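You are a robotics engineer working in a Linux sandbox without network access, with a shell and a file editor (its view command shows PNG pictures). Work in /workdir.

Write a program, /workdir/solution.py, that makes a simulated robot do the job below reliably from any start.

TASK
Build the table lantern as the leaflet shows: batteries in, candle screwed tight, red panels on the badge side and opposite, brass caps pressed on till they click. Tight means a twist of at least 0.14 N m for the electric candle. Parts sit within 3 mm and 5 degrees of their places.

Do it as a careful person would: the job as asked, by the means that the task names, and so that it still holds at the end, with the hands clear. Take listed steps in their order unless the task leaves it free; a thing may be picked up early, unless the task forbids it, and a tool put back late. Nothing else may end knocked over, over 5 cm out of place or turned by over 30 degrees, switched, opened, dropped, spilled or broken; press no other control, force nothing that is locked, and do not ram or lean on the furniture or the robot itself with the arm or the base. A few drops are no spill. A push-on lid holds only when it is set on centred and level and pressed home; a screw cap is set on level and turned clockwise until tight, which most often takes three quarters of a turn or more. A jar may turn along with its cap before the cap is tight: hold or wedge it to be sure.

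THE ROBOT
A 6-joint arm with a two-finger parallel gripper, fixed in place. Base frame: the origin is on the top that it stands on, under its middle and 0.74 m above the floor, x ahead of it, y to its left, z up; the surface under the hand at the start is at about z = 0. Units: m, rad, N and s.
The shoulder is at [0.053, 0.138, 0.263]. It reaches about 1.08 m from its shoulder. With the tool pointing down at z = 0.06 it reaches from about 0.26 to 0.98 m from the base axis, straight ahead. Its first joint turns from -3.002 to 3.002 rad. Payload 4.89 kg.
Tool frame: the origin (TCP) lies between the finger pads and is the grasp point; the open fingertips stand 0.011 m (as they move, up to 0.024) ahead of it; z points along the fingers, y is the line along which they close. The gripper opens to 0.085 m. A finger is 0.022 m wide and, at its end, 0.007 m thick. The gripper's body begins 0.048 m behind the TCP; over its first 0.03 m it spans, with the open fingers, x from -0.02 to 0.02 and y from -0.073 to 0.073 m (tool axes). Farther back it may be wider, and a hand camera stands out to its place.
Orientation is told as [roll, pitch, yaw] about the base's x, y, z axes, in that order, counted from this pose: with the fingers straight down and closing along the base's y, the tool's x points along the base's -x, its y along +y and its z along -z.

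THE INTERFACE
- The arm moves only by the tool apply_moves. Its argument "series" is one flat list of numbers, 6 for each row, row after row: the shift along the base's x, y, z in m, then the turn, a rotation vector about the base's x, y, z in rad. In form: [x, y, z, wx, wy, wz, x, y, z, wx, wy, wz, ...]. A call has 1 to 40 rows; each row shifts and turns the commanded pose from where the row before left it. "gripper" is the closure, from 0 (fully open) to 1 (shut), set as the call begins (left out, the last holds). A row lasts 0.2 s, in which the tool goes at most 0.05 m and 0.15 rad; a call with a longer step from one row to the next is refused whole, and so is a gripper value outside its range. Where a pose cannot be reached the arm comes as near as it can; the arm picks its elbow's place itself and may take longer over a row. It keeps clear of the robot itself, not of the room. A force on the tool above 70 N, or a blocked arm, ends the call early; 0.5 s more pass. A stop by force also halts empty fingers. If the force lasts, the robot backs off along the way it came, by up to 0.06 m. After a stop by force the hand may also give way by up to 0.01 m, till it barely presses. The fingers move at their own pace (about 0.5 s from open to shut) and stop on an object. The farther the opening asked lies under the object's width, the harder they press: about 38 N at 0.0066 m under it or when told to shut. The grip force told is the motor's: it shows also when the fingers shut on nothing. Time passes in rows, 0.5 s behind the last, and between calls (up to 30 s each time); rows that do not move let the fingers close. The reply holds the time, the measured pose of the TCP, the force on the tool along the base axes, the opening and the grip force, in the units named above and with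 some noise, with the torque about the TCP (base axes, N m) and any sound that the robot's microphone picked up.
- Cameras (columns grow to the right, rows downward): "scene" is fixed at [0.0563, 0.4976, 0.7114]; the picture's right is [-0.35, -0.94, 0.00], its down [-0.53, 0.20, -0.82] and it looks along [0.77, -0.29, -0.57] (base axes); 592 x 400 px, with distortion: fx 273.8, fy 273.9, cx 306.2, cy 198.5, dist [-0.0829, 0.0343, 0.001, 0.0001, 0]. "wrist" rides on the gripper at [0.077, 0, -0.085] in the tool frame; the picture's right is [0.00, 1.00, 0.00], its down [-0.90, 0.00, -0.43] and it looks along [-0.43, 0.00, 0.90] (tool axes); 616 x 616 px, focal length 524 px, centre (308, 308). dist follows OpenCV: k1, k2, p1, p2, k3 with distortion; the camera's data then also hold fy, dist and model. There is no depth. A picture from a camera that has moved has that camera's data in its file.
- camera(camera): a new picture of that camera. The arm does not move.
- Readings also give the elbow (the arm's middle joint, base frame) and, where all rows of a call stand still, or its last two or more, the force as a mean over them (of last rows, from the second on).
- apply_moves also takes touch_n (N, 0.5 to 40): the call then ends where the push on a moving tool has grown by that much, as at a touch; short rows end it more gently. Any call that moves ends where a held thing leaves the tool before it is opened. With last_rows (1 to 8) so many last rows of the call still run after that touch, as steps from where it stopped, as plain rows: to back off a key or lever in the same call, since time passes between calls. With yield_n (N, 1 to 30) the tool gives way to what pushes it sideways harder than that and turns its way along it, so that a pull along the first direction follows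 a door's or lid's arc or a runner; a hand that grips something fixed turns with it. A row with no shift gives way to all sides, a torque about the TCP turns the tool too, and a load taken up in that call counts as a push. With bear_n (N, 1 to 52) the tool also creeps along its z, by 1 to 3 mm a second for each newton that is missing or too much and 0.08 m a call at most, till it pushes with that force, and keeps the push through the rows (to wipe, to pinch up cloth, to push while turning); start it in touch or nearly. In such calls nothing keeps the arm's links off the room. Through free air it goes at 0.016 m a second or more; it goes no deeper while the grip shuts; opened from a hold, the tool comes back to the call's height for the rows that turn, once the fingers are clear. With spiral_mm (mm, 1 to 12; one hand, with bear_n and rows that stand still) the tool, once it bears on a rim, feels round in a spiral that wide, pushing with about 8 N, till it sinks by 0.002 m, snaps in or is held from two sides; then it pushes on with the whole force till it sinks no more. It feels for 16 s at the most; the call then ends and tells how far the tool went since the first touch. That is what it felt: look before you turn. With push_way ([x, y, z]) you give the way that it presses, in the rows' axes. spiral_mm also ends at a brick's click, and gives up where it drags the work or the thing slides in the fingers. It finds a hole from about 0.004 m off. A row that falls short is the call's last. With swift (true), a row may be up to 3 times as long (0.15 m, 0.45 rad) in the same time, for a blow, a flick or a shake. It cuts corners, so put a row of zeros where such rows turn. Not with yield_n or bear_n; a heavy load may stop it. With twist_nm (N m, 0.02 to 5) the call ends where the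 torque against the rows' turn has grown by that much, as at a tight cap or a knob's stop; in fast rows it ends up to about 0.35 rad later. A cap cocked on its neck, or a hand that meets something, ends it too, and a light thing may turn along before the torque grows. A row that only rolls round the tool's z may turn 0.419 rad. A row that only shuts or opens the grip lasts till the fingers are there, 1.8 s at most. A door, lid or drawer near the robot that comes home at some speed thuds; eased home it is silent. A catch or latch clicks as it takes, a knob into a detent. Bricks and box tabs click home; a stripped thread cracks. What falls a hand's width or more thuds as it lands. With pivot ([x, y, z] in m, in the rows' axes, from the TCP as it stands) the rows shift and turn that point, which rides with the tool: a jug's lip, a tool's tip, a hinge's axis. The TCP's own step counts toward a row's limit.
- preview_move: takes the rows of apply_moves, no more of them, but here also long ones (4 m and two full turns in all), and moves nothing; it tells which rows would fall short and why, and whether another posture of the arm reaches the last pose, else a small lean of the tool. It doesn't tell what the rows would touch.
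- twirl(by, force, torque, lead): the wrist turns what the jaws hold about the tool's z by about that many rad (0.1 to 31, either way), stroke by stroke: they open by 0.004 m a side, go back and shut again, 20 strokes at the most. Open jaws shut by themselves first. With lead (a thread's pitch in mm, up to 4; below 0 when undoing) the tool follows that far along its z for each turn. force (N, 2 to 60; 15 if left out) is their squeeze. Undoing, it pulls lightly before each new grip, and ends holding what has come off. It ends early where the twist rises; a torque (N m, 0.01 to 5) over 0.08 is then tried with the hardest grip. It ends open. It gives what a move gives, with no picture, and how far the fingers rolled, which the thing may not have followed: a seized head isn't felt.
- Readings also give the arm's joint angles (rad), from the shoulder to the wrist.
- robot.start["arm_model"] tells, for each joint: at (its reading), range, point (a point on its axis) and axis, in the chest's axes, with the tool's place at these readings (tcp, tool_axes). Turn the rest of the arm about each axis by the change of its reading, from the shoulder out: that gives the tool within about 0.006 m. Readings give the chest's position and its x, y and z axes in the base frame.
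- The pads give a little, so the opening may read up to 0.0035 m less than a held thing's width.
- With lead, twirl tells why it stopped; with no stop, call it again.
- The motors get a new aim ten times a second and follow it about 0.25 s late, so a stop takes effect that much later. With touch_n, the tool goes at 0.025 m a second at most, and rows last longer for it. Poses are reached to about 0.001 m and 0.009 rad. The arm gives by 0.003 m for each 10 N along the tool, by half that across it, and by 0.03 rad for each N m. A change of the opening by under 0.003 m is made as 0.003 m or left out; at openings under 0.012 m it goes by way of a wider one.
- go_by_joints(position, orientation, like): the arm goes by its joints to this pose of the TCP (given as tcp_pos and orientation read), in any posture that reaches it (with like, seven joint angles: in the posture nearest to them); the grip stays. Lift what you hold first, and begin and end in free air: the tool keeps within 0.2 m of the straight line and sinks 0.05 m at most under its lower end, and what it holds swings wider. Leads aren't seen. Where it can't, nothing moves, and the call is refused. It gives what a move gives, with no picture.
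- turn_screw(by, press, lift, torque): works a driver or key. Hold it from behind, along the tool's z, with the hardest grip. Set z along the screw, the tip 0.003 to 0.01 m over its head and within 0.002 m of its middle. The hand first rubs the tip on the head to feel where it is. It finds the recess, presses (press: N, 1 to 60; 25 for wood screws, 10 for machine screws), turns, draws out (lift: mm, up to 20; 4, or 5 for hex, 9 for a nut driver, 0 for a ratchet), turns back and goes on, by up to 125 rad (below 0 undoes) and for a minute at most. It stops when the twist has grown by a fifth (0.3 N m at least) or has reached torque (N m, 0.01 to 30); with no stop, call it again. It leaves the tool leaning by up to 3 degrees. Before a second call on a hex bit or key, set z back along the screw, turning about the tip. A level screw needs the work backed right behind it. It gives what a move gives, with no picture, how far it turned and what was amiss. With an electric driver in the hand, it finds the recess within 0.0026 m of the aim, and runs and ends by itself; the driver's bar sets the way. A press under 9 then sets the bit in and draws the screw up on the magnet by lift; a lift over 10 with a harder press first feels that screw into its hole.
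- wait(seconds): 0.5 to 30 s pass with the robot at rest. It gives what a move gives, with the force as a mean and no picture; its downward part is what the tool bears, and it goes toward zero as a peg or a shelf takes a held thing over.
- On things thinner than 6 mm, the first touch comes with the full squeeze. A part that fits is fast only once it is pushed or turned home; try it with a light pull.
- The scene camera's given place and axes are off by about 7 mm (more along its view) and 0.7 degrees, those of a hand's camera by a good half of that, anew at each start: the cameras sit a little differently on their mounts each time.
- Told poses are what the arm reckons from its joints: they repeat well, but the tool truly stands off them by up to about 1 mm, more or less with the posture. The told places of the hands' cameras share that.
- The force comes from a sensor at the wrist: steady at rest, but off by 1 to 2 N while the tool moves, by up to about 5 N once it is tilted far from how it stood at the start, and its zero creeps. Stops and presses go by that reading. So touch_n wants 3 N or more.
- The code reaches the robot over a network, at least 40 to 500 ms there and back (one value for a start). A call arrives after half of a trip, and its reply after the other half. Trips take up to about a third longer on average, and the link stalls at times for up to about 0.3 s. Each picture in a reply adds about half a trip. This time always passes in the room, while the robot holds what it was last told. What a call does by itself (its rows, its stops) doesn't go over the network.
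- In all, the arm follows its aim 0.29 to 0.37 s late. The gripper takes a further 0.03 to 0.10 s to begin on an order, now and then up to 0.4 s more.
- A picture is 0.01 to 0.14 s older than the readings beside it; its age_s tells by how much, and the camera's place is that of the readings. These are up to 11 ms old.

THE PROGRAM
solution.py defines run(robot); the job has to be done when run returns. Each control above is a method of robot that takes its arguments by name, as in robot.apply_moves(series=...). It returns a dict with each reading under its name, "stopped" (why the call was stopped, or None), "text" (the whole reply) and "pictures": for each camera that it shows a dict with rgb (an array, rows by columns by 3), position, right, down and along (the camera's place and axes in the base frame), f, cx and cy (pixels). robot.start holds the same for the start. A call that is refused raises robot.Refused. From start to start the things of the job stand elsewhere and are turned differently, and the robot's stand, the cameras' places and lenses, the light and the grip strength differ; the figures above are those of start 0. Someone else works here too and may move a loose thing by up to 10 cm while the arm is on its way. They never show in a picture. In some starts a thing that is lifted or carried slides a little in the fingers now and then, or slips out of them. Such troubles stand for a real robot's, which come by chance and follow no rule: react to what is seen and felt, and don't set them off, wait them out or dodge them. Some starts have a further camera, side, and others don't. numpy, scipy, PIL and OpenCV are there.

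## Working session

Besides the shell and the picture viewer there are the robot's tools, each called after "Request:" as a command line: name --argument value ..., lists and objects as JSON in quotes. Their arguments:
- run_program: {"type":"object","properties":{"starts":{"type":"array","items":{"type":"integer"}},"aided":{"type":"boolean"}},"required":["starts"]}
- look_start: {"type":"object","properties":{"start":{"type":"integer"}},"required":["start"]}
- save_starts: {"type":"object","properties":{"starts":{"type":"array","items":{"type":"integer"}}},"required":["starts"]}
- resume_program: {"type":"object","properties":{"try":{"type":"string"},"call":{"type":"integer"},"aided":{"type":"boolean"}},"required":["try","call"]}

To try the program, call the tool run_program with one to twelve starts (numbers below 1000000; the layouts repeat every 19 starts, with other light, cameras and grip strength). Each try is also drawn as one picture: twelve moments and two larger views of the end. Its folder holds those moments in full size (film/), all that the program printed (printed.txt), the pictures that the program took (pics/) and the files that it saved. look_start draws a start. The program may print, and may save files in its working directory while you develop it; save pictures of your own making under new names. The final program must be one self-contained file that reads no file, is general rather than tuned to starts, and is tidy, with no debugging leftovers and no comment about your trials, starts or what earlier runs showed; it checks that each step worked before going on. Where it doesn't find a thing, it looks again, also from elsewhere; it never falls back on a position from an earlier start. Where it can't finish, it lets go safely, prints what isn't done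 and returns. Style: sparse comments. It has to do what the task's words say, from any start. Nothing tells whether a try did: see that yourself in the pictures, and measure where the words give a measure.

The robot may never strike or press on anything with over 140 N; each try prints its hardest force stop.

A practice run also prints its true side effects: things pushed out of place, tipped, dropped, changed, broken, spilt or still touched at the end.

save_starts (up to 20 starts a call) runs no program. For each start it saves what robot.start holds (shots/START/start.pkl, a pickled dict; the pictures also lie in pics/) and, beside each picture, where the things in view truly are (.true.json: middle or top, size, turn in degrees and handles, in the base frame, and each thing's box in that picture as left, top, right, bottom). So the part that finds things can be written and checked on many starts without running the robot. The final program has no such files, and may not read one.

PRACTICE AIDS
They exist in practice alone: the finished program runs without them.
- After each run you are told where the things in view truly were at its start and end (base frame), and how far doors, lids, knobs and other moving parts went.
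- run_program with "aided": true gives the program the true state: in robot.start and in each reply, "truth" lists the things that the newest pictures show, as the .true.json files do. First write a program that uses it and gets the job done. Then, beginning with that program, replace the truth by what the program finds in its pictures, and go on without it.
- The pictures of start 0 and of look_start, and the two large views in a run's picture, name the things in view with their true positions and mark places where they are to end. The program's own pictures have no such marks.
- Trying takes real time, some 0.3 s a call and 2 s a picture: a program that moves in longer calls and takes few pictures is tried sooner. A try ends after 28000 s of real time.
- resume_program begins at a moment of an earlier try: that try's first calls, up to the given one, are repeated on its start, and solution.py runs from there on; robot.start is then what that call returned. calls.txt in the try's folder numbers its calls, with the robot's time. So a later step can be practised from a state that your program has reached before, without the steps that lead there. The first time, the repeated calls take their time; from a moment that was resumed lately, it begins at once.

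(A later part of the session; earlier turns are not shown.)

View /workdir/v/a.png

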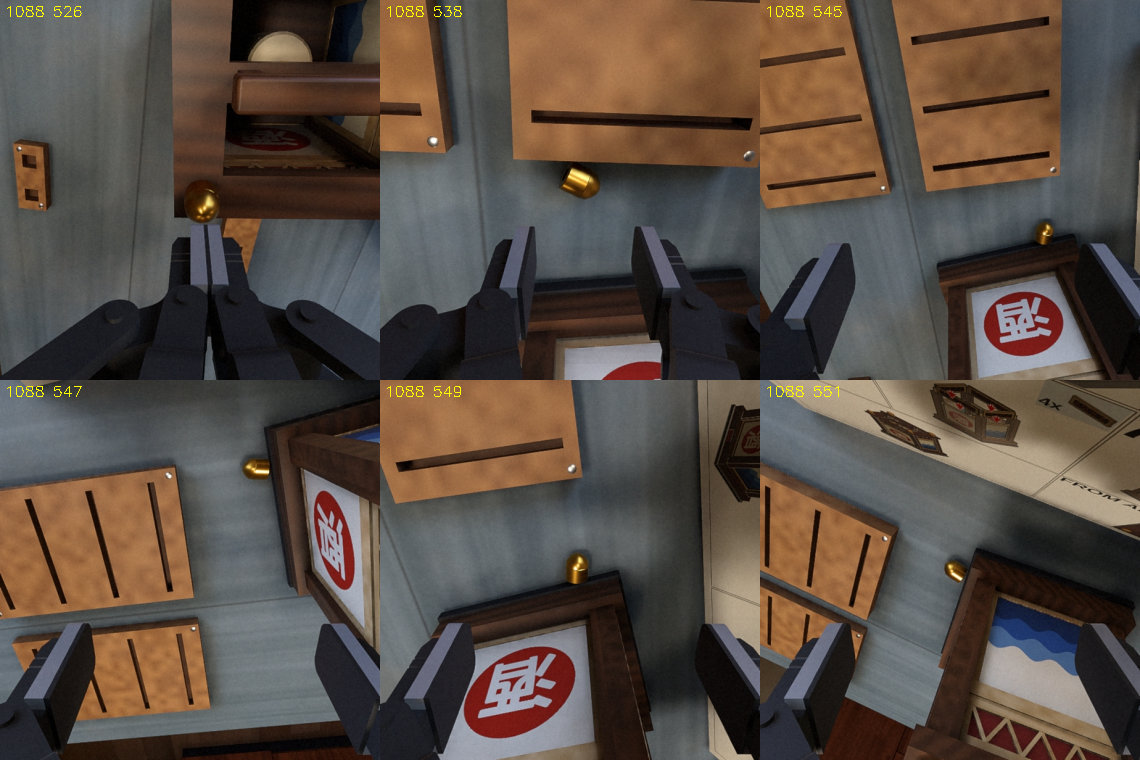

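```bash
cd /workdir && grep -n "can be reached" src/*.py; cat src/g_grips.py; head -12 runs/107_start1079/printed.txt; head -8 runs/107_start1088/printed.txt
```

```text
src/k_job.py:94:            raise Trouble(f"no {kind} can be reached")


# ---------------------------------------------------------------- choosing grips

ROUND, PLATES = ("battery", "candle", "cap"), ("panel", "strip")
WIDTHS = {"battery": 14, "candle": 48, "cap": 18, "post": 18, "panel": 5, "strip": 5, "frame": 14, "base": 39, "leaflet": 3}
STANDOFF, RETREAT = 0.065, 0.05


class Grip:
    """The tool's pose in a part's frame, with the fingertips so many mm past a point of the part.

    With a skew the fingers meet a plate at that angle, and it settles between them as it is lifted.
    """

    def __init__(self, point, frame, tilt, width, depth, cost, skew=0.0):
        self.least, self.width, self.cost = width * MM, (width + 2 * depth * abs(np.tan(skew))) * MM, cost
        self.skew = skew  # DEV
        self.tool, self.settled = (
            pose(np.array(point) * MM, rot(frame) @ rot(EX * a) @ rot(EY * tilt) @ DOWN) @ pose((depth * MM - fingertip(w)) * EZ)
            for a, w in ((skew, self.width), (0, self.least)))

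    def covers(self, *points):
        """Whether these points of the part, in mm, lie well within the pads."""
        x, _, z = carry(inverse(self.tool), np.multiply(points, MM)).T
        return np.all((np.abs(x) < 0.0095) & (z < fingertip(self.width) - 0.003))


def both_ways(*values):
    return [s * v for v in values for s in (1, -1)]


def low_depth(tilt, radius):
    """How far slanted fingertips can go past the axis of a lying part before they meet the table."""
    return (radius - 1.3 - 11 * abs(np.cos(tilt))) / abs(np.sin(tilt))


def grips(thing):
    kind, width, none = thing.kind, WIDTHS[thing.kind], np.zeros(3)
    tilts, slants = [0] + both_ways(0.2, 0.4, 0.6, 0.85), both_ways(0.8, 1.0, 1.2, 1.4, PI / 2, 1.9, 2.3)
    quarters = np.arange(4)[:, None] * PI / 2 * EZ
    if kind == "battery" and thing.upright:
        found = [Grip(41 * EZ, none, t, width, 12 - 8 * abs(t), abs(t)) for t in tilts]
    elif kind == "battery":
        found = [Grip(40 * EZ, none, t, width, low_depth(t, 7), abs(t - 0.9) / 2) for t in slants[2:]]
    elif kind == "candle" and thing.upright:
        found = [Grip(52 * EZ, none, t, width, 16, abs(t)) for t in tilts]
    elif kind == "candle":
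        found = [Grip(44 * EZ, none, t, width, depth, abs(t - 0.7) / 3 + (14 - depth) / 20)
                 for t in both_ways(0.6) + slants for depth in (14, 4)]
    elif kind == "cap" and thing.upright:
        found = [Grip((2 + 11 * abs(np.sin(t))) * EZ, none, t, width, 0, abs(t)) for t in tilts]
    elif kind == "cap":
        found = [Grip(np.interp(abs(t), (0.8, 1.0, 1.6, 1.9), (6.5, 9, 11.5, 6)) * EZ, none, t, width, low_depth(t, 9),
                      abs(abs(t) - 1.15) + 0.6 * (t < 0)) for t in slants]
        found += [Grip(11 * abs(t) * EZ, none, t, width, low_depth(t, 9), abs(t) - 0.3 * np.sign(t)) for t in both_ways(1.2, PI / 2)]
    elif kind == "post":
        found = [Grip(150 * EZ, q, t, width, 19, abs(t)) for q in quarters for t in tilts if thing.upright]
    elif kind == "base":
        found = [Grip(45 * EZ, k * PI / 4 * EZ, t, width, 7 - 10 * abs(t), abs(t)) for k in range(8) for t in tilts[:5]]
    elif kind == "leaflet":
        found = [Grip((aside, 149, 264), rotvec(rot(-EX * PI / 6) @ rot(q)), t, width, 22, 3 * t * t + abs(aside) / 100)
                 for q in quarters[::2] for t in tilts for aside in [0] + both_ways(60, 120)]
    else:
        height, *depths = {"panel": (102, 21, 10), "strip": (30, 13, 8), "frame": (45, 18, 14)}[kind]
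        found = [Grip((aside, 0, height), q, t, width, depth, abs(t) + abs(aside) / 40 + shallow / 4)
                 for q in quarters[::2] for t in tilts for aside in (0, -18, 18) for shallow, depth in enumerate(depths)]
    if kind in PLATES and thing.astray:
        size = np.ptp(thing.shape.bounds, axis=0) / MM
        found += edge_grips(size / 2 * EZ, np.eye(3), *size)
    return sorted(found, key=lambda grip: grip.cost)


def edge_grips(centre, axes, length, thickness, height):
    """Grips on the faces of a plate that lies in the x-z plane of these axes, from any of its edges."""
    found = []
    for k, half in itertools.product(range(4), (0, PI)):
        frame = axes @ rot(EY * k * PI / 2) @ rot(EZ * half)
        along, out = (height, length) if k % 2 else (length, height)
        for aside in [0] + both_ways(20, 38) if along > 100 else [0]:
            edge, cost = centre + frame @ (aside, 0, out / 2), 1 + abs(aside) / 200
            found += [Grip(edge - 9 * frame[:, 2], rotvec(frame), t, thickness, 7, cost + abs(t) / 4)
                      for t in [0] + both_ways(0.4, 0.8, 1.05)]
            found += [Grip(edge - depth / np.cos(skew) * frame[:, 2], rotvec(frame), 0, thickness, depth,
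                           cost + 2 * abs(skew) + 2 / depth, skew) for skew in both_ways(0.25, 0.5, 0.7) for depth in (7, 4)]
    return found


def pinches(a, b, yaw, radius, slants):
    """Grips that meet a lying round part at two points, closing at this angle to its cross section."""
    _, across, along = rot(EX * yaw).T
    width, offset = abs((a - b) @ across), abs((a - b) @ along)
    found = [Grip((a + b) / 2 + aside * along, EX * yaw, t, width, low_depth(t, radius),
                  2 + abs(np.cos(t)) + (abs(aside) + offset) / 20) for aside in [0] + both_ways(3, 6, 8.5) for t in slants]
    return [grip for grip in found if grip.covers(a, b)]


def rough_grips(thing):
    """Grips that won't do for seating a part but are good enough to put it down elsewhere."""
    kind, slants, found = thing.kind, both_ways(0.8, 1.0, 1.2, PI / 2, 1.9, 2.1, 2.3), []
    if kind == "cap" and not thing.upright:
        for yaw in both_ways(PI / 2, 1.35, 1.1, 0.85, 0.6, 0.35):
            dome = 12.2 * EZ + 8.9 * np.sign(yaw) * rot(EX * yaw) @ EY
            found += pinches(dome, -8.9 * np.sign(yaw) * (abs(yaw) < PI / 2) * EY, yaw, 9, slants)
    elif kind == "battery" and not thing.upright:
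        for z in (25, 6, 43):
            found += pinches(z * EZ + 7 * EY, z * EZ - 7 * EY, 0, 7, slants)
        for edge, yaw in itertools.product(both_ways(3.5 * EY), both_ways(PI / 2)):
            found += pinches(50 * EZ + edge, edge, yaw, 7, slants)
    elif kind == "candle" and not thing.upright:
        found = [Grip(35 * EZ, EX * yaw, t, 70, -7.5, 2 + abs(np.cos(t))) for yaw in both_ways(PI / 2) for t in slants]
    elif kind == "post" and thing.astray:
        for z, roll, t in itertools.product((36, 60, 85, 110, 135, 158), np.arange(16) * PI / 8, slants):
            width = 18 * (abs(np.cos(roll)) + abs(np.sin(roll)))
            found.append(Grip(z * EZ, roll * EZ, t, width, low_depth(t, 9), width / 9 + abs(z - 105) / 100))
    elif kind == "strip" and thing.astray:
        for aside, roll, t in itertools.product([0] + both_ways(20, 42), [0] + both_ways(0.25, 0.5), slants):
            width, rise = 37 * np.cos(roll) + 5 * abs(np.sin(roll)), 18.5 * abs(np.sin(roll))
            found += [Grip((aside, 0, 18.5), EX * (a + roll), t + PI / 2, width, low_depth(t, max(rise + 1, 2.6)),
                           1.5 + abs(aside) / 100 + abs(np.cos(t)) + 3 * abs(roll)) for a in both_ways(PI / 2)]
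    elif kind == "frame" and thing.astray:
        found = edge_grips(6 * EZ, rot(EX * PI / 2), 146, 12, 146)
        found += [Grip((aside, 60 * a, 6), q * EZ, t + PI / 2, 26, low_depth(t, 6), 1 + abs(np.cos(t)) / 2)
                  for aside in (0, -25, 25) for a in (-1, 1) for q in (0, PI) for t in slants]
    return sorted(found, key=lambda grip: grip.cost)


def likes(kind, T):
    """The poses in which a part looks and fits as in this one."""
    if kind in ROUND and abs(T[2, 2]) < 0.5:
        across = unit(np.cross(T[:3, 2], EZ))
        T = pose(T[:3, 3], np.c_[np.cross(across, T[:3, 2]), across, T[:3, 2]])
        return [T @ turned(EZ, half + roll) for half in (0, PI) for roll in ((0, -0.3, 0.3) if kind == "candle" else (0,))]
    count = 24 if kind in ROUND else 1 if kind == "post" else 2
    return [T @ turned(EZ, 2 * PI * k / count) for k in range(count)]


def backed(T, distance):
    return shifted(T, -distance * T[:3, 2])


def awkwardness(space, T, *others):
    """Grows as the room between T and the other poses gets tight or the arm nears the ends of its reach."""
    gap = space.gap(T)
    for other in others:
        gap = min(gap, space.gap(T, other)) if gap > 0.0008 else gap
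    if gap <= 0.0008:
        return np.inf
    q = joints_for(T)
    if gap < 0.008 and q[0] < USUAL_SWING and Space(space.leaflets, -np.inf).gaps([q])[0] < 0.008:
        return np.inf
    return 100 * max(0.006 - gap, 0) + np.maximum(0.25 - np.minimum(q - JOINT_LOW, JOINT_HIGH - q), 0).sum()


class Move:
    """A way to take a part: the grip, the part's pose as gripped, the opening to come with and any place to put it down."""

    def __init__(self, cost, grip, start, opening):
        self.cost, self.grip, self.start, self.opening = cost, grip, start, opening
        self.tool, self.end = start @ grip.tool, None


class Stroke:
    """A way to move a part with the fingertips: touch it along a direction, bear on it and follow these poses."""

    def __init__(self, opening, direction, poses):
        self.opening, self.direction, self.poses, self.tool = opening, direction, poses, poses[0]
        self.approach = [shifted(self.tool, up * EZ - 0.02 * direction) for up in (0.04, 0)]


class Planner:
    """Chooses how to take a part so that it can also be put where it has to go."""

    def __init__(self, part, others, table, tried=()):
        self.part, self.others, self.table, self.floor, self.tried = part, others, table, table.z, tried
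        self.grips, self.rough = grips(part), rough_grips(part)
        self.taking_here = functools.cache(functools.partial(self.taking, part.pose))

    def around(self):
        return np.concatenate([carry(t.pose, t.shape.cloud) for t in self.others])

    def room(self, T):
        """The gap between the part at T and the other things."""
        return self.part.shape.distance(carry(inverse(T), self.around)).min()

    def wariness(self, tool):
        """A cost on tool poses that were tried in vain more than once."""
        return max(sum(near(tool, T, 0.01, 0.3) for T in self.tried) - 1, 0)

    def taking(self, T, grip):
        """The move that takes the part at T with this grip, or None."""
        kind, best = self.part.kind, Move(np.inf, grip, T, OPEN)
        if kind not in ROUND and (T @ grip.tool)[2, 2] > min((T @ grip.settled)[2, 2] + 1e-6, -0.2):
            return None
        for spare in (0.016, 0.009):
            space = Space(self.others + [Thing(kind, T)], self.floor, grip.width + spare)
            for P in likes(kind, T) if kind in ROUND else [T]:
                tool = P @ grip.tool
                cost = grip.cost + awkwardness(space, tool, backed(tool, STANDOFF)) + abs(tool[2, 1]) + self.wariness(tool)
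                if cost < best.cost and joints_for(shifted(tool, 0.032 * Thing(kind, P).way_up)) is not None:
                    best = Move(cost, grip, P, space.width)
                if best.cost < grip.cost + 0.06:
                    return best
        return best if best.cost < np.inf else None

    def can_take(self, more_grips=()):
        return any(self.taking_here(grip) for grip in [*self.grips, *more_grips])

    def putting(self, goals, rise, grip_tool, width, slack=0.0):
        """The cost of lowering the part by so much onto the best goal, that goal's index and the part's pose."""
        space, best = Space(self.others, self.floor, width + 0.008, slack=slack), (np.inf, None, None)
        for k, goal in enumerate(goals):
            short_of_click = 0.003 * EZ * (self.part.kind == "cap" and goal[2, 2] > 0.9)
            for P in likes(self.part.kind, goal):
                tool = shifted(P, short_of_click) @ grip_tool
                cost = awkwardness(space, tool, shifted(tool, rise * EZ), backed(tool, RETREAT)) + self.wariness(tool)
                if cost < best[0]:
                    best = (cost, k, P)
                if cost < 0.01:
                    return best
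        return best

    def move(self, T, goals, rise, known=None, more_grips=()):
        """The best move from T to any of the goals, or None."""
        best, least, known = None, np.inf, {} if known is None else known
        taking = self.taking_here if T is self.part.pose else functools.partial(self.taking, T)
        for grip in [*self.grips, *more_grips]:
            move = taking(grip) if grip.cost + known.get(grip, 0) < least else None
            if move and move.cost < least:
                if grip not in known:
                    known[grip] = self.putting(goals, rise, grip.settled, grip.width)[0]
                if move.cost + known[grip] < least:
                    least = move.cost + known[grip]
                    best = Move(least, grip, move.start, move.opening)
        return best

    def clearance(self, points):
        return np.min([t.shape.distance(carry(inverse(t.pose), points)) for t in self.others], axis=0)

    def roominess(self, spots):
        low, high = (self.clearance(spots + height * EZ) for height in (0.01, 0.2))
        return 2 * np.minimum(low, 0.07) + np.minimum(high, 0.18) - 0.3 * np.abs(np.hypot(*spots[:, :2].T) - 0.68)

    def free_spots(self):
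        """Roomy spots on the table, the best first."""
        spots, chosen = self.table.spots(0.08), []
        spots = spots[self.clearance(spots + 0.01 * EZ) > self.part.shape.radius + 0.012]
        for spot in spots[np.argsort(-self.roominess(spots))]:
            if all(np.linalg.norm(spot - other) > 0.09 for other in chosen):
                chosen.append(spot)
        return chosen[:5]

    def walls(self, kinds=RACKS):
        """Frames at the foot of the racks' sides, with y pointing outward, the nearest first."""
        found = []
        for rack, k in itertools.product((t for t in self.others if t.kind in kinds), range(4)):
            along, out = np.roll(rack.shape.bounds[1][:2], k)
            found += [rack.pose @ turned(EZ, k * PI / 2) @ pose((aside, out, 0)) for aside in {0, *both_ways(max(along - 0.03, 0))}]
        return sorted(found, key=lambda wall: np.linalg.norm(carry(wall, 0.06 * EY) - self.part.centre))

    def stands(self, rest):
        """For each free place, the part's poses if it rested there in this way. Panels need a rack's slot."""
        part = self.part
        centred = shifted(rest, -carry(rest, np.mean(part.shape.bounds, axis=0)) * (1, 1, 0))
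        loose = Planner(part, [t for t in self.others if t.kind not in RACKS], self.table)
        slots = [t.pose for rack in self.others if rack.kind in RACKS for t in rack_load(rack.kind, rack.pose) if t.kind in PLATES]
        return ([[T] for T in slots if part.kind in PLATES and loose.room(T) > 0.015]
                + [[level(*spot, yaw) @ centred for yaw in np.arange(12) * PI / 6] for spot in self.free_spots() if part.kind != "panel"])

    def resting_places(self):
        return [T for rest in RESTS[self.part.kind] for poses in self.stands(rest) for T in poses]

    def move_aside(self, T):
        """The best move to this place, or None, also if the part was put there twice in vain."""
        if sum(near(T, P, 0.005, 4) for P in self.tried) > 1:
            return None
        move = self.move(self.part.pose, [T], 0.03, more_grips=self.rough)
        if move:
            move.end = T
        return move

    def detour(self, goals, rise, coming=()):
        """A move to a place from which the part can go to a goal once the coming things stand, or None."""
        part, rests = self.part, RESTS[self.part.kind]
        if not (part.kind in ROUND or part.astray) or not self.can_take(self.rough):
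            return None
        as_now = min(rests, key=lambda T: abs(T[2, 2] - part.pose[2, 2]))
        return (part.kind in ROUND and self.by_stages([as_now], goals, rise, coming)) or self.by_stages(rests, goals, rise, coming)

    def by_stages(self, rests, goals, rise, coming):
        """The first move of a detour on which the part rests in some of these ways, ever nearer to upright, or None."""
        for stage, (_, alike) in enumerate(itertools.groupby(rests, lambda T: round(T[2, 2]))):
            resting, alike, known, places = copy.copy(self.part), list(alike), {}, []
            resting.pose = alike[0]
            later = Planner(resting, [*self.others, *coming], self.table)
            for poses in [poses for rest in alike for poses in later.stands(rest)]:
                onward = [later.move(T, goals, rise, known, later.rough if stage else ()) for T in poses]
                for second in sorted(filter(None, onward), key=lambda move: move.cost):
                    first = self.move_aside(second.start)
                    if first:
                        return first
                    places.append(second.start)
            goals, rise = (goals if stage else []) + places[:24], 0.03
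        return None

    def shelving(self, goals, rise):
        """A move that leaves a plate flat on the post rack with its top edge jutting out, or None.

        A panel, held by its faces, is leant on the rack and tips onto it.
        """
        part, known, size = self.part, {}, np.ptp(self.part.shape.bounds, axis=0)
        if part.kind not in PLATES or not part.astray or not self.can_take(self.rough):
            return None
        for k, wall in itertools.product((2, 1, 3), self.walls(["post rack"])):
            centred = turned(EY, k * PI / 2) @ pose(-size / 2 * EZ)
            flat = wall @ pose((0, -0.006, 0.0285), rot(EX * PI / 2)) @ centred
            leaning = wall @ pose((0, 0.01, 0.001), rot(EX * 0.25)) @ pose(size[0 if k % 2 else 2] / 2 * EZ) @ centred
            end = flat if part.kind == "strip" else leaning
            move = min(self.room(flat), self.room(end)) > -0.001 and self.move_aside(end)
            if move and self.move(flat, goals, rise, known):
                return move
        return None

    def as_it_lies(self, spots):
        """The part's poses on these spots if it were laid down without being righted."""
        part = self.part
        lying = shifted(part.pose, -np.r_[part.centre[:2], carry(part.pose, part.shape.cloud)[:, 2].min()])
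        return [level(*spot, yaw) @ lying for spot in spots for yaw in np.arange(12) * PI / 6]

    def removal(self):
        """A move that lays a fallen part in a roomier place, or None."""
        if not self.part.astray or not self.can_take(self.rough):
            return None
        here = self.roominess(np.r_[self.part.centre[:2], self.floor][None])
        spots = [spot for spot in self.free_spots() if self.roominess(spot[None]) > here + 0.02]
        return next(filter(None, map(self.move_aside, self.as_it_lies(spots))), None)

    def handier(self, goals, rise):
        return self.detour(goals, rise) or self.shelving(goals, rise) or self.removal()

    def first_move(self, goals, rise):
        return self.move(self.part.pose, goals, rise) or self.handier(goals, rise)

    def best_stroke(self, strokes):
        space = Space(self.others, self.floor, strokes[0].opening)
        free = (s for s in sorted(strokes, key=lambda s: self.wariness(s.tool))
                if space.gap(s.tool) > 0.003 and space.gap(s.poses[-1]) > 0.003)
        return next((s for s in free if space.gap(*s.approach, *s.poses, shifted(s.poses[-1], 0.04 * EZ)) > 0.003), None)

    def rake(self, spot, turn=0.0, wanted=lambda spot, turn: True):
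        """The stroke that drags the part by its top to this spot and turns it by so much, if it is wanted there."""
        part = self.part
        start = level(*part.centre, heading(part.pose[:3, 0]))
        end = level(*spot[:2], part.centre[2], heading(part.pose[:3, 0]) + turn)
        need = min(self.room(part.pose) - 0.002, 0.003)
        if any(self.room(T @ inverse(start) @ part.pose) < need for T in straight(start, end, 0.012)) or not wanted(spot, turn):
            return None
        all_round = np.arange(12) * PI / 6
        spread = {"panel": all_round, "strip": both_ways(PI / 2)}.get(part.kind, ())
        for opening, yaws in ((0.05, spread), (0.0, all_round if abs(turn) < 0.25 else ())):
            hands = [pose(np.ptp(part.shape.bounds, axis=0).min() / 2 * EZ, rot(EZ * yaw) @ rot(EY * tilt) @ DOWN)
                     @ pose((-0.011 * np.sign(tilt), 0, -fingertip(opening))) for tilt in [0] + both_ways(0.3, 0.6) for yaw in yaws]
            stroke = hands and self.best_stroke([Stroke(opening, -EZ, [start @ hand, end @ hand]) for hand in hands])
            if stroke:
                return stroke
        return None

    def swing_up(self, wall, length):
        """The stroke that pushes a flat panel against a wall and swings it up until it leans there, or None."""
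        tips = [carry(wall, rot(EX * a) @ (0, length, 0.0014) + (0.005 * np.sin(a) + 0.011) * EY)
                for a in np.linspace(0, PI / 2 + 0.1, 15)]
        hands = [pose(fingertip(0) * EZ, wall[:3, :3] @ rot(EZ * yaw) @ DOWN) for yaw in both_ways(PI / 2)]
        return self.best_stroke([Stroke(0.0, -wall[:3, 1], [shifted(hand, tip) for tip in tips]) for hand in hands])

    def walling(self):
        """The stroke that brings a flat panel to the foot of a wall, or stands it up once it is there, or None."""
        part = self.part
        for wall in self.walls():
            turn, spot = heading(wall[:3, 0]) - heading(part.pose[:3, 0]), carry(wall, 0.062 * EY)
            swing = self.swing_up(wall, (0.112 if abs(wrap(turn, PI)) < PI / 4 else 0.107) - 0.004)
            there = np.linalg.norm(spot - part.centre) < 0.011 and abs(wrap(turn, PI / 2)) < 0.25
            stroke = swing and (swing if there else self.rake(spot, wrap(turn, PI / 2)))
            if stroke and self.table.inset(spot) > 0.04:
                return stroke
        return None

    def handy(self, spot, turn):
        """Whether a strip could be taken if it lay flat on this spot, turned by so much."""
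        axes = rot(EZ * (heading(self.part.pose[:3, 0]) + turn))
        tools = [backed(pose(spot + 0.007 * EZ, axes @ rot(EZ * half) @ rot(EY * tilt) @ DOWN), fingertip(0.04))
                 for tilt in [0] + both_ways(0.37) for half in (0, PI)]
        return any(Space(self.others, self.floor, 0.053).gap(T, backed(T, STANDOFF)) > 0.006 for T in tools)

    def stroke(self):
        """A stroke that brings a fallen part nearer to being taken, or None."""
        part = self.part
        flat = abs(part.pose[2, 1]) > 0.99 and part.centre[2] < self.floor + 0.008
        here = np.r_[part.centre[:2], self.floor]
        spots = np.r_[[here], self.table.spots(min(self.table.inset(here), 0.08))]
        merit = self.roominess(spots) - 0.2 * np.linalg.norm(spots - here, axis=1)
        strokes = (self.rake(spots[k]) for k in np.argsort(-merit) if merit[k] > merit[0] + 0.01)
        if part.kind == "panel" and flat:
            strokes = itertools.chain([self.walling()], strokes)
        elif part.kind == "strip" and not (flat and self.handy(here, 0)):
            ends = itertools.product(spots[np.argsort(-merit)[:300]], [0] + both_ways(0.4, 0.8, 1.2) * bool(flat))
            strokes = itertools.chain((self.rake(*end, self.handy) for end in ends), strokes)
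        return next(filter(None, strokes), None)

    def slide(self, T, only=None, margin=0.005):
        """The best move that slides the part over the table to this pose, or None."""
        best, least, way = None, np.inf, [self.part.pose] + straight(self.part.pose, T, 0.008)[::-1]
        for grip in only or self.grips:
            space, ends = Space(self.others, self.floor, grip.width + 0.024), (self.part.pose @ grip.tool, T @ grip.tool)
            stations = [backed(ends[0], STANDOFF), *ends, backed(ends[1], STANDOFF)]
            if grip.cost < least and space.gap(*stations) > 0.004:
                cost = grip.cost + self.wariness(ends[0]) + 3 * max(-0.3 - joints_for(stations[0])[1], 0)
                if cost < least and all(self.gap_to_part(P, grip, space.width) > margin for P in way):
                    best, least = Move(cost, grip, self.part.pose, space.width), cost
        return best

    def sliding_grips(self):
        return [grip for grip in self.grips if self.slide(self.part.pose, [grip])]

    def slides(self, steps, suits):
        """The suitable poses, the nearest first, that the part can slide to by these shifts and turns in its own frame."""
        part = self.part
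        inset, need = min(self.table.inset(part.centre) - 0.01, 0.09), min(self.room(part.pose) - 0.001, 0.008)
        for x, y, yaw in sorted(steps, key=lambda s: np.linalg.norm(np.multiply(s, (1, 1, 0.5 * part.shape.radius)))):
            T = part.pose @ level(x, y, 0, yaw)
            if (self.table.inset(Thing(part.kind, T).centre) > inset and self.room(T) > need and suits(T)
                    and all(self.room(S) > need for S in straight(part.pose, T, 0.012))):
                yield T

    def gap_to_part(self, T, grip, opening):
        """How near all but the fingers come to the part at T, in this grip and as the arm swings round to it."""
        part, tool = Thing(self.part.kind, T), T @ grip.tool
        postures = joints_for(tool), joints_for(backed(tool, STANDOFF))
        bodies = [None if q is None else body_balls(q, opening, NO_LOAD) for q in postures]
        if any(body is None for body in bodies):
            return -1.0
        balls = np.concatenate(bodies)
        balls = balls[np.linalg.norm(balls[:, :3] - tool[:3, 3], axis=1) > 0.05]
        gaps = part.shape.distance(carry(inverse(T), balls[:, :3])) - balls[:, 3]
        return min(gaps.min(), shoulder_gap(part, min(q[0] for q in postures)))

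    def leaflet_aside(self, leaflet, solve):
        """The nearest place at which the leaflet is easy to take again and solve(planner) finds a way, or None."""
        part, rest = self.part, [t for t in self.others if t is not leaflet]
        without, mover = Planner(part, rest, self.table), Planner(leaflet, rest + [part], self.table)
        mover.grips = mover.sliding_grips()
        moves = [solve(without)]
        if not moves[0]:
            return None
        moves += itertools.islice(filter(None, map(without.taking_here, without.grips + without.rough)), 12)
        bodies = np.array([body_balls(joints_for(move.tool), moves[0].opening, NO_LOAD) for move in moves])

        def makes_way(T):
            gaps = leaflet.shape.distance(carry(inverse(T), bodies[..., :3].reshape(-1, 3))) - bodies[..., 3].ravel()
            return gaps.reshape(len(moves), -1).min(1).max() > 0.015

        steps = itertools.product(np.arange(-15, 16) * 0.03, np.arange(-12, 7) * 0.02, np.arange(-4, 5) * 0.12)
        for T in itertools.islice(mover.slides(steps, makes_way), 60):
            moved = Thing("leaflet", T)
            if (mover.slide(T) and len(Planner(moved, rest, self.table).sliding_grips()) > 7
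                    and solve(Planner(part, rest + [moved], self.table))):
                return T
        return None
setback: stopped in row 10: the held thing left the tool; the commanded pose is now the measured one
setback: the post slipped out of the fingers
setback: stopped in row 21: the held thing left the tool; the commanded pose is now the measured one
setback: the post slipped out of the fingers
setback: a post is not to be found
setback: a post is not to be found
setback: a post is not to be found
setback: a post is not to be found
setback: a post is not to be found
setback: a post is not to be found
setback: a post is not to be found
setback: a post is not to be found
setback: the battery has shifted
setback: the strip slipped out of the fingers
setback: stopped in row 19: the held thing left the tool; the commanded pose is now the measured one
setback: the cap slipped out of the fingers
setback: the cap is not where it was
setback: the lantern does not show where it was
setback: stopped in row 6: the held thing left the tool; the commanded pose is now the measured one
setback: the cap slipped out of the fingers
```

```bash
cd /workdir && cat src/j_handler.py
```

```text
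# ---------------------------------------------------------------- handling things

class Handler(Finder):
    def __init__(self, robot):
        super().__init__(robot)
        self.held_width, self.tried = 0.0, []

    def planner(self, part):
        return Planner(part, self.scene.but(part), self.scene.table, self.tried)

    def close_on(self, tool, grip):
        """Goes in from the standoff and shuts the fingers. Backs out again unless they meet the grip's width."""
        arm, opening = self.arm, self.arm.width
        stopped = arm.through((backed(tool, STANDOFF - 0.01), 0.005), (backed(tool, 0.004), 0.005), (tool, 0.002), touch_n=6)
        if not stopped or apart(arm.tool, tool)[0] < 0.003:
            arm.grip(0)
            log('  gripped', arm.width, diff(inverse(tool) @ arm.tool), arm.force, arm.reading['grasp_force'])  # DEV
            if max(grip.least - 0.005, 0.5 * grip.least) < arm.width < min(grip.width + 0.005, 1.5 * grip.width):
                return True
            arm.grip(opening)
        arm.line(backed(tool, STANDOFF), 0.01)
        return False

    def take(self, part, move):
        arm, grip = self.arm, move.grip
        log('TAKE', part.kind, desc(part.pose), move.cost, joints_for(move.start @ grip.tool))  # DEV
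        part.pose = move.start
        self.tried.append(part.pose @ grip.tool)
        self.open_to(move.opening)
        self.go(backed(part.pose @ grip.tool, STANDOFF))
        self.confirm(part, self.snap())
        if self.space(part).gap(part.pose @ grip.tool) < -0.001:
            raise Trouble(f"no room for the fingers at the {part.kind}")
        by_thin_edges = part.kind == "strip" and grip.least > 0.03
        if not self.close_on(shifted(part.pose @ grip.tool, -0.002 * by_thin_edges * EZ), grip):
            self.forget(part)
            raise Trouble(f"the fingers missed the {part.kind}")
        error = inverse(arm.tool) @ part.pose @ grip.tool
        self.held, self.held_width, self.felt_empty = part, min(arm.width, grip.least), []
        self.hold = pose(error[:3, 3] * (1, 0, 1), rot(rotvec(error[:3, :3]) * EY)) @ inverse(grip.settled)
        if part.kind in PLATES and not part.astray and part.pose[2, 2] < np.cos(0.06):
            self.unwedge(part)
        arm.shift(0.03 * part.way_up, 0.005)
        self.check_grip()

    def unwedge(self, plate):
        """Rights a held plate that leans so far in its slot that it would jam."""
        pivot = plate.pose @ pose(0.007 * EZ)
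        righting = level(*pivot[:3, 3], heading(pivot[:3, 0])) @ inverse(pivot)
        self.arm.line(righting @ self.arm.aim, 0.003)
        plate.pose = righting @ plate.pose

    @property
    def grip_lost(self):
        return self.arm.width < 0.5 * self.held_width

    @property
    def held_by_sides(self):
        return abs(self.hold[1, 2]) < 0.1

    def check_grip(self):
        if self.held and self.grip_lost:
            part, self.held = self.held, None
            part.pose = self.arm.tool @ self.hold
            self.forget(part)
            raise Trouble(f"the {part.kind} slipped out of the fingers")

    def see_hold(self, view):
        """Corrects how the part sits in the fingers, also where it has slid. Too little of a cap shows to tell that."""
        part, tool, others = self.held, view.tool, self.scene.but(self.held)
        pads = backed(tool, 0.01 - fingertip(self.held_width))
        found = fit(part.shape, part.pose, [view], (0.001, 0.0005, 0.0003, 0.004, 0.02, 0.004), others, pads, 0.002)
        log('  hold', diff(inverse(pads) @ found.pose @ inverse(part.pose) @ pads), found.score, found.count)  # DEV
        if part.kind not in ROUND or (part.kind != "cap" and self.held_by_sides):
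            far = found.score < (0.4 if part.kind in ROUND else 0.15)
            steps, span, ways = 55 if far else 15, 0.012, [EZ]
            if part.kind == "candle":
                span, ways = 0.026 if far else 0.012, [EZ, np.cross(EZ, tool[:3, 1])]
            swung = [shifted(pads @ turned(EY, 0.02 * k) @ inverse(pads) @ part.pose, -0.008 * EZ) for k in range(-steps, steps + 1)]
            slid = max((fit(part.shape, T, [view], (0.001, 0.0005, 0.001, 0.004, 0.02, 0.004), others, pads, 0.002)
                        for T in likeliest(part.shape, swung, [view], others, span, 0.001, ways)[:4]),
                       key=lambda f: f.support)
            if slid.support > found.support + 0.75:
                log('  SLID', diff(inverse(pads) @ slid.pose @ inverse(part.pose) @ pads), slid.score, slid.count)  # DEV
                found = slid
        if found.score > 0.4:
            part.pose, self.hold = found.pose, inverse(tool) @ found.pose

    def check_hold(self, goal):
        """Makes sure that the held part can still be lowered straight to the goal. Returns the view taken."""
        self.check_grip()
        view = self.snap()
        self.see_hold(view.without_load())
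        if apart(self.held.pose, goal)[1] > 0.3 or joints_for(self.over(goal, 0), LEEWAY / 2) is None:
            raise Trouble(f"the {self.held.kind} has turned in the fingers")
        return view

    def release(self):
        arm = self.arm
        self.held, self.base_checked = None, False
        arm.grip(self.held_width + 0.008)
        arm.fly(straight(arm.aim, backed(arm.tool, RETREAT), 0.02))

    def over(self, goal, height):
        """The tool's pose with the held part this far over the goal."""
        return shifted(goal, height * EZ) @ inverse(self.hold)

    def height_over(self, goal):
        return (self.arm.tool @ self.hold - goal)[2, 3]

    def lower(self, goal, *stages):
        """Lowers the held part through these heights, each with its stride, until it meets something."""
        gentle = 6 if self.held.kind in PLATES else 10
        self.arm.through(*[(self.over(goal, height), stride) for height, stride in stages], touch_n=gentle)
        log('  lower', diff(inverse(goal) @ self.arm.tool @ self.hold), self.arm.force)  # DEV

    def enter(self, goal, inside, feel_round):
        """Lowers the held part past the rim of its seat. Returns whether it got below that height."""
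        self.lower(goal, (self.height_over(goal) - 0.002, 0.002), (inside - 0.007, 0.002))
        if feel_round and self.height_over(goal) > inside:
            self.check_grip()
            self.arm.follow([self.arm.aim] * 2, bear_n=8, spiral_mm=3, push_way=[0.0, 0.0, -1.0])
            log('  spiral', diff(inverse(goal) @ self.arm.tool @ self.hold), self.arm.force)  # DEV
        return self.height_over(goal) < inside

    def bring_home(self, goal):
        """Takes a part that has entered its seat to the bottom. Returns whether it is deep enough to be let go."""
        kind = self.held.kind
        if kind != "battery" and self.height_over(goal) > 0.003 and not self.grip_lost:
            self.lower(goal, (0.002, 0.005), (-0.008, 0.002))
        if kind in ROUND and self.height_over(goal) > 0.003 and not self.grip_lost:
            self.push(self.over(goal, 0), 30 if kind == "battery" else 12, lambda: self.height_over(goal) < 0.001)
        return kind in ("battery", "cap") or self.grip_lost or self.height_over(goal) < (0.02 if kind in PLATES else 0.007)

    def push(self, target, limit, arrived):
        """Bears down by steps, steering against the arm's sideways give, until arrived() or the force limit."""
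        arm, idle = self.arm, self.arm.force[2]
        for _ in range(80):
            if arrived() or arm.force[2] - idle > limit:
                break
            if arm.shift(np.r_[0.6 * (target - arm.tool)[:2, 3], -0.0025]):
                break
            log('    push', (arm.tool - target)[:3, 3] * 1e3, arm.force)  # DEV
        done = arrived()
        arm.line(arm.tool, 0.005)
        return done

    def aim_at(self, place, height):
        """Hovers over a place on the lantern until a picture agrees, and returns that place as seen."""
        for _ in range(3):
            self.arm.line(self.over(self.base.pose @ place, height), 0.005, touch_n=6)
            seen = self.see_lantern(self.check_hold(self.base.pose @ place))
            self.move_lantern(seen)
            if near(self.held.pose, shifted(seen @ place, height * EZ), 0.004, 0.04):
                break
        return seen @ place

    def insert(self, seats):
        """Puts the held part into one of these seats, or down again if this grip won't do."""
        part = self.held
        entry, clear = ENTRY[part.kind], CLEAR[part.kind]
        _, k, goal = self.planner(part).putting([self.base.pose @ seat.pose for seat in seats], clear + HEADROOM,
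                                                inverse(self.hold), self.held_width, 0.002)
        if goal is None or not self.held_by_sides:
            self.set_down()
            raise Trouble(f"the {part.kind} has to be taken anew")
        place = inverse(self.base.pose) @ goal
        log('PUT', SEATS.index(seats[k]), joints_for(self.over(goal, 0)))  # DEV
        self.tried.append(self.over(goal, 0))
        self.go(self.over(goal, clear + HEADROOM))
        hover = entry if part.kind == "candle" else clear
        for attempt in range(3):
            goal = self.aim_at(place, hover + 0.006)
            self.arm.clicked = False
            if self.enter(goal, INSIDE[part.kind], attempt > 0 or part.kind == "candle") and self.bring_home(goal):
                part.seat, part.pose = seats[k], self.base.pose @ place
                part.secured = part.kind not in ROUND and not self.grip_lost and abs(self.height_over(goal)) < 0.0015
                return self.release()
            hover = entry if self.height_over(goal) < entry + 0.003 else max(clear, self.height_over(goal))
        self.arm.line(self.over(goal, clear + HEADROOM), 0.005)
        self.set_down()
        raise Trouble(f"the {part.kind} does not go into its seat")

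    def set_down(self, place=None):
        """Puts the held part at this place, or else where it can rest."""
        arm, part, planner = self.arm, self.held, self.planner(self.held)
        for places in (planner.resting_places() if place is None else [place], planner.as_it_lies(planner.free_spots())):
            goal = planner.putting(places, 0.03, inverse(self.hold), self.held_width, 0.002)[2]
            if goal is not None:
                break
        else:
            raise Trouble(f"nowhere to put the {part.kind} down")
        log('DOWN', desc(goal))  # DEV
        self.tried += [goal, self.over(goal, 0)]
        self.go(self.over(goal, 0.03))
        foot = np.r_[Thing(part.kind, goal).centre[:2], self.scene.z + 0.005]
        for rack in self.scene.all("panel rack") + self.scene.all("strip rack"):
            if rack.shape.distance(carry(inverse(rack.pose), [foot]))[0] < 0:
                self.put_in_slot(rack, goal)
                return
        self.check_hold(goal)
        arm.through((self.over(goal, 0.005), 0.005), (self.over(goal, -0.008), 0.001), touch_n=4)
        log('  down', diff(inverse(goal) @ arm.tool @ self.hold), arm.force)  # DEV
        part.pose = goal
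        self.release()
        if part.kind not in ROUND:
            self.withdraw()
            self.forget(part)

    def put_in_slot(self, rack, goal):
        """Stands the held plate in a slot of a rack, and sees how it leans there."""
        part, top = self.held, rack.pose @ pose(rack.shape.bounds[1][2] * EZ)
        for attempt in range(3):
            self.arm.line(self.over(goal, 0.022), 0.005, touch_n=6)
            view = self.check_hold(goal)
            seen = fit(RACK_TOP, top, [view], (0.002, 0.002, 0.0002, 0, 0, 0.01), self.scene.but(rack), reach=0.003)
            log('  rack', diff(inverse(top) @ seen.pose), seen.score, seen.count)  # DEV
            aim = seen.pose @ inverse(top) @ goal if seen.support > 1.5 else goal
            if self.enter(aim, 0.006, attempt > 0):
                break
        part.pose = goal
        self.release()
        views = [self.snap()]
        with contextlib.suppress(Blocked):
            views.append(self.look(carry(goal, part.shape.cloud), 0.25, views, [part]))
        found = fit_racked(part, views, self.scene.but(part))
        log('  racked', diff(inverse(goal) @ found.pose), found.score, found.count)  # DEV
        if found.score > least_score(part.kind):
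            part.pose = found.pose
        else:
            self.forget(part)

    def shove(self, part, stroke):
        """Moves a fallen part with the fingertips."""
        arm, dragging = self.arm, len(stroke.poses) == 2
        log('SHOVE', part.kind, dragging, desc(part.pose), desc(stroke.poses[0]), desc(stroke.poses[-1]))  # DEV
        self.tried.append(stroke.tool)
        self.open_to(stroke.opening)
        self.go(stroke.approach[0])
        if not arm.line(stroke.approach[1], 0.005, touch_n=4) or dragging:
            touched = arm.line(shifted(stroke.tool, 0.008 * stroke.direction), 0.002, touch_n=4)
            log('  touched', bool(touched), (arm.tool - stroke.tool)[:3, 3] * 1e3, arm.force)  # DEV
            if touched and dragging:
                arm.shift(-0.0025 * EZ)
                log('  bearing', arm.force)  # DEV
                arm.line(shifted(stroke.poses[1], (arm.aim - stroke.tool)[:3, 3]), 0.005, touch_n=15)
            elif touched and apart(arm.tool, stroke.tool)[0] < 0.007:
                arm.follow(stroke.poses)
        log('  shoved', (arm.tool - stroke.poses[-1])[:3, 3] * 1e3, arm.force)  # DEV
        arm.through((shifted(arm.aim, 0.008 * EZ), 0.002), (shifted(arm.aim, 0.04 * EZ), 0.01))
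        self.forget(part)
        self.withdraw()

    def press(self, part):
        """Pushes a seated part home with the shut fingers."""
        arm = self.arm
        self.open_to(0)
        ridge = np.linspace(-0.015, 0.015, 31) if part.kind in ("panel", "strip", "frame") else np.zeros(1)
        top = carry(part.seat.pose, ridge[:, None] * EX + part.shape.bounds[1][2] * EZ)
        spot, space = carry(self.base.pose, top.mean(0)), self.space(part)
        rise = max(INSIDE[part.kind] + 0.008, HEADROOM) * EZ
        for lean in (0, 0.12, 0.24, 0.36):
            axes = rot(EZ * bearing(spot)) @ rot(-EY * lean)
            poses = [backed(pose(spot - 0.009 * EZ, axes @ rot(EZ * yaw) @ DOWN), fingertip(0) + 0.009)
                     for yaw in np.arange(12) * PI / 6]
            costs = [awkwardness(space, T, shifted(T, rise)) + 0.05 * apart(T, arm.aim)[1] for T in poses]
            if min(costs) < np.inf:
                break
        else:
            raise Trouble(f"no way to press on the {part.kind}")
        touching = inverse(self.base.pose) @ poses[np.argmin(costs)]
        self.go(shifted(self.base.pose @ touching, rise))
        self.move_lantern(self.see_lantern(self.snap()))
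        touching = self.base.pose @ touching

        def proud():
            ahead = carry(inverse(arm.tool) @ self.base.pose, top)
            return ahead[np.all(np.abs(ahead[:, :2]) < (0.011, 0.007), axis=1), 2].min(initial=1) - fingertip(0)

        def home():
            if part.kind == "cap":
                return arm.clicked and proud() < 0.0016
            return proud() < (0.0003 if part.kind == "battery" else 0.001)

        arm.through((shifted(touching, 0.015 * EZ), 0.004), (shifted(touching, -0.008 * EZ), 0.0015), touch_n=4)
        log('PRESS', part.kind, lean, proud() * 1e3)  # DEV
        present = proud() > -0.004
        done = present and (home() or self.push(touching, 50 if part.kind in ROUND else 20, home) or proud() < 0.0012)
        log('  pressed', done, proud() * 1e3)  # DEV
        arm.fly(straight(arm.aim, shifted(touching, rise), 0.01))
        if not present:
            self.felt_empty.append(part.seat)
            self.forget(part)
        if not done:
            raise Trouble(f"the {part.kind} is not home")

    def screw(self, candle):
        """Turns the candle clockwise, stroke by stroke, until it holds the twist."""
        arm, grip, opening = self.arm, grips(candle)[0], 0.064
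        self.open_to(opening)

        def stroke():
            space, spot = self.space(candle), carry(candle.pose, grip.tool[:3, 3])
            poses = [pose(spot, rot(-EZ * a) @ DOWN) for a in np.arange(52) * PI / 13]
            runs = [list(run) for free, run in itertools.groupby(poses, lambda T: space.gap(T) > 0.004) if free]
            if not runs or max(map(len, runs)) < 3:
                raise Trouble("no room to turn the candle")
            return max(runs, key=len)

        self.go(backed(stroke()[0], STANDOFF))
        self.see_candle(candle)
        way, total, twist = stroke(), 0.0, 0.0
        idle = arm.twist
        if not self.close_on(way[0], grip):
            self.forget(candle)
            raise Trouble("the candle is not on its socket")
        while True:
            start = arm.reading["joint angles"][-1]
            sinking = [shifted(T, -THREAD_PITCH * k / 26 * EZ) for k, T in enumerate(way)]
            if arm.follow(sinking[1:], twist_nm=0.1):
                while twist < TIGHT and joints_for(way[-1])[5] - arm.reading["joint angles"][-1] > 0.07:
                    arm.follow([arm.aim @ turned(EZ, 0.06)])
                    twist = arm.twist - idle
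                    log('  twist', total + arm.reading["joint angles"][-1] - start, twist)  # DEV
            total += arm.reading["joint angles"][-1] - start
            log('SCREW', total, arm.twist - idle, arm.force)  # DEV
            arm.grip(opening)
            if twist >= TIGHT or total > 8 * PI:
                break
            way = [shifted(T, (sinking[-1] - way[-1])[:3, 3]) for T in way]
            arm.fly(way[::-1])
            idle = arm.twist
            arm.grip(0)
        arm.fly(straight(arm.aim, backed(arm.aim, STANDOFF), 0.02))
        candle.pose = self.base.pose @ pose(0.0355 * EZ)
        if twist < TIGHT or self.see_candle(candle) < THREAD_PITCH:
            raise Trouble("the candle does not tighten")

    def slide(self, thing, T):
        """Draws the base or the leaflet over the table to this pose."""
        T = level(*T[:2, 3], thing.pose[2, 3], heading(T[:3, 0]))
        arm, move = self.arm, self.planner(thing).slide(T) or self.planner(thing).slide(T, margin=-0.003)
        if move is None:
            raise Trouble(f"no way to move the {thing.kind}")
        log('SLIDE', thing.kind, desc(thing.pose), desc(T))  # DEV
        self.tried.append(thing.pose @ move.grip.tool)
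        self.open_to(move.opening)
        self.go(backed(thing.pose @ move.grip.tool, STANDOFF))
        if thing is self.base:
            self.move_lantern(self.see_lantern(self.snap()))
        if not self.close_on(thing.pose @ move.grip.tool, move.grip):
            if thing is not self.base:
                self.forget(thing)
            raise Trouble(f"the fingers missed the {thing.kind}")
        hold = inverse(arm.tool) @ thing.pose
        stopped = arm.line(T @ inverse(thing.pose) @ arm.aim, 0.004, touch_n=25 if thing is self.base else 8)
        reached = arm.tool @ hold
        thing.pose = level(*reached[:2, 3], self.scene.z, heading(reached[:3, 0]))
        log('  slid', desc(thing.pose), arm.force)  # DEV
        arm.grip(move.opening)
        arm.fly(straight(arm.aim, backed(arm.tool, RETREAT), 0.02))
        if thing is not self.base:
            self.see_leaflet(thing)
        if stopped:
            raise Trouble(f"the {thing.kind} met something")

    def get_clear(self):
        """Backs the hand out of a tight spot after a step has failed."""
        arm, space = self.arm, self.space()
        if space.gap(arm.tool) < 0.003 or np.linalg.norm(arm.force) > 10:
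            ways = [shifted(arm.tool, 0.04 * EZ)] + ([] if self.held else [backed(arm.tool, 0.04)])
            arm.line(max(ways, key=space.gap), 0.005, touch_n=20)
```

```bash
cd /workdir && cat src/f_worker.py
```

```text
# ---------------------------------------------------------------- moving and looking

CAMERA, GAZE = np.array([0.077, 0.0, -0.085]), unit(np.array([-0.43, 0.0, 0.9]))
# stages of survey poses: distance from the arm's axis, pitch of the tool, bearings in degrees
SURVEY = (((0.40, 0.44, (17, 50)), (0.60, 0.12, (45, 27, 9))),
          ((0.60, 0.12, (-9, -27)),),
          ((0.60, 0.12, (-45,)), (0.40, 0.44, (-50, -17))))


def bearing(point):
    return heading(point - SHOULDER)


class Worker:
    """The arm with its camera and what is known of the things around it."""

    def __init__(self, robot):
        self.arm, self.lens, self.scene = Arm(robot), Lens(), Scene((), Table())
        self.held, self.hold = None, None

    def space(self, *ignored):
        load = carry(self.hold, self.held.shape.cloud) if self.held else NO_LOAD
        return Space(self.scene.but(self.held, *ignored), self.scene.z, self.arm.width, load)

    def go(self, T):
        space = self.space()
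        route = space.route(self.arm.aim, T) or space.winding_route(self.arm.aim, T)
        if route is None:
            raise Blocked("no free way for the arm")
        if self.held and self.held.kind in ROUND:
            route = space.improved(route, self.peril)
        legs = [joint_line(a, b) for a, b in zip(route, route[1:])]
        self.arm.fly([P for leg in legs for P in leg + leg[-1:]][:-1])

    def peril(self, route):
        """A route's cost for a part that rolls: its length, and more high by the table's edge or over lantern or leaflet."""
        spots = np.array([T[:3, 3] for a, b in zip(route, route[1:]) for T in joint_line(a, b)])
        insets = np.maximum([self.scene.table.inset(spot) for spot in spots], 0)
        risks = 0.03 + 0.5 * np.exp(-insets / (0.01 + 0.2 * np.abs(spots[:, 2] - self.scene.z)))
        for thing in self.scene.all("leaflet") + [frame for frame in self.scene.all("frame") if frame.seat]:
            local, (low, high) = carry(inverse(thing.pose), spots), thing.shape.bounds
            for share, risk in ((1, 0.3), (0.75, 0.6)):
                risks += risk * (np.abs(2 * local - low - high) < share * (high - low))[:, :2].all(1)
        return risks.sum()

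    def withdraw(self):
        spot = self.arm.aim[:3, 3]
        for T in (self.arm.aim, pose(spot, rot(EZ * bearing(spot)) @ DOWN)):
            if raised(T, 0.42, True) is not None:
                return self.go(tool_at(raised(T, 0.42, True)))
        raise Blocked("no free way up")

    def open_to(self, width):
        """Sets the opening of the empty fingers, first rising clear of anything that they would meet."""
        if Space(self.scene.things, self.scene.z, width).gap(self.arm.aim) < 0.004:
            self.withdraw()
        self.arm.grip(width)

    def snap(self):
        picture = self.arm.robot.camera(camera="wrist")["pictures"]["wrist"]
        if self.held:
            self.held.pose = self.arm.tool @ self.hold
        return View(picture, self.lens, self.arm.tool, self.arm.width, [copy.copy(self.held)] if self.held else [])

    def look(self, points, distance, earlier=(), ignored=(), slant=0.0):
        """A view of the points from a free place, and from another side than the earlier views."""
        target, space, here = points.mean(0), self.space(), joints_for(self.arm.aim)
        others, options = self.scene.but(self.held, *ignored), []
        for far, lean, yaw in itertools.product((1, 1.3, 1.7), (0, 0.3, 0.6), np.arange(12) * PI / 6):
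            axes = rot(EZ * bearing(target)) @ rot(-EY * lean) @ rot(EZ * yaw) @ rot(-EY * slant) @ DOWN
            eye = target - far * distance * axes @ GAZE
            T = pose(eye - axes @ CAMERA, axes)
            q = joints_for(T)
            if q is not None:
                alike = max((unit(target - v.pose[:3, 3]) @ axes @ GAZE for v in earlier), default=0)
                travel = 0 if here is None else np.abs(q - here).max()
                hidden = covered(eye, points, others).mean()
                options.append((far + lean + 0.1 * travel + 4 * hidden + 8 * max(alike - 0.8, 0), T))
        for _, T in sorted(options, key=lambda o: o[0]):
            if space.gap(T) > 0.015 and space.route(self.arm.aim, T):
                self.go(T)
                return self.snap()
        raise Blocked("no place to look from")

    def survey(self, arcs, offset):
        """Views of the work area from above, from those poses that are free."""
        views = []
        for radius, pitch, bearings in arcs:
            for angle in np.radians(bearings) + offset:
                spot = SHOULDER[:2] + radius * np.array([np.cos(angle), np.sin(angle)])
                T = pose((*spot, 0.42), rot(EZ * angle) @ rot(EY * pitch) @ DOWN)
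                if self.space().gap(T) > 0.005 and self.space().route(self.arm.aim, T):
                    self.go(T)
                    views.append(self.snap())
        return views
```

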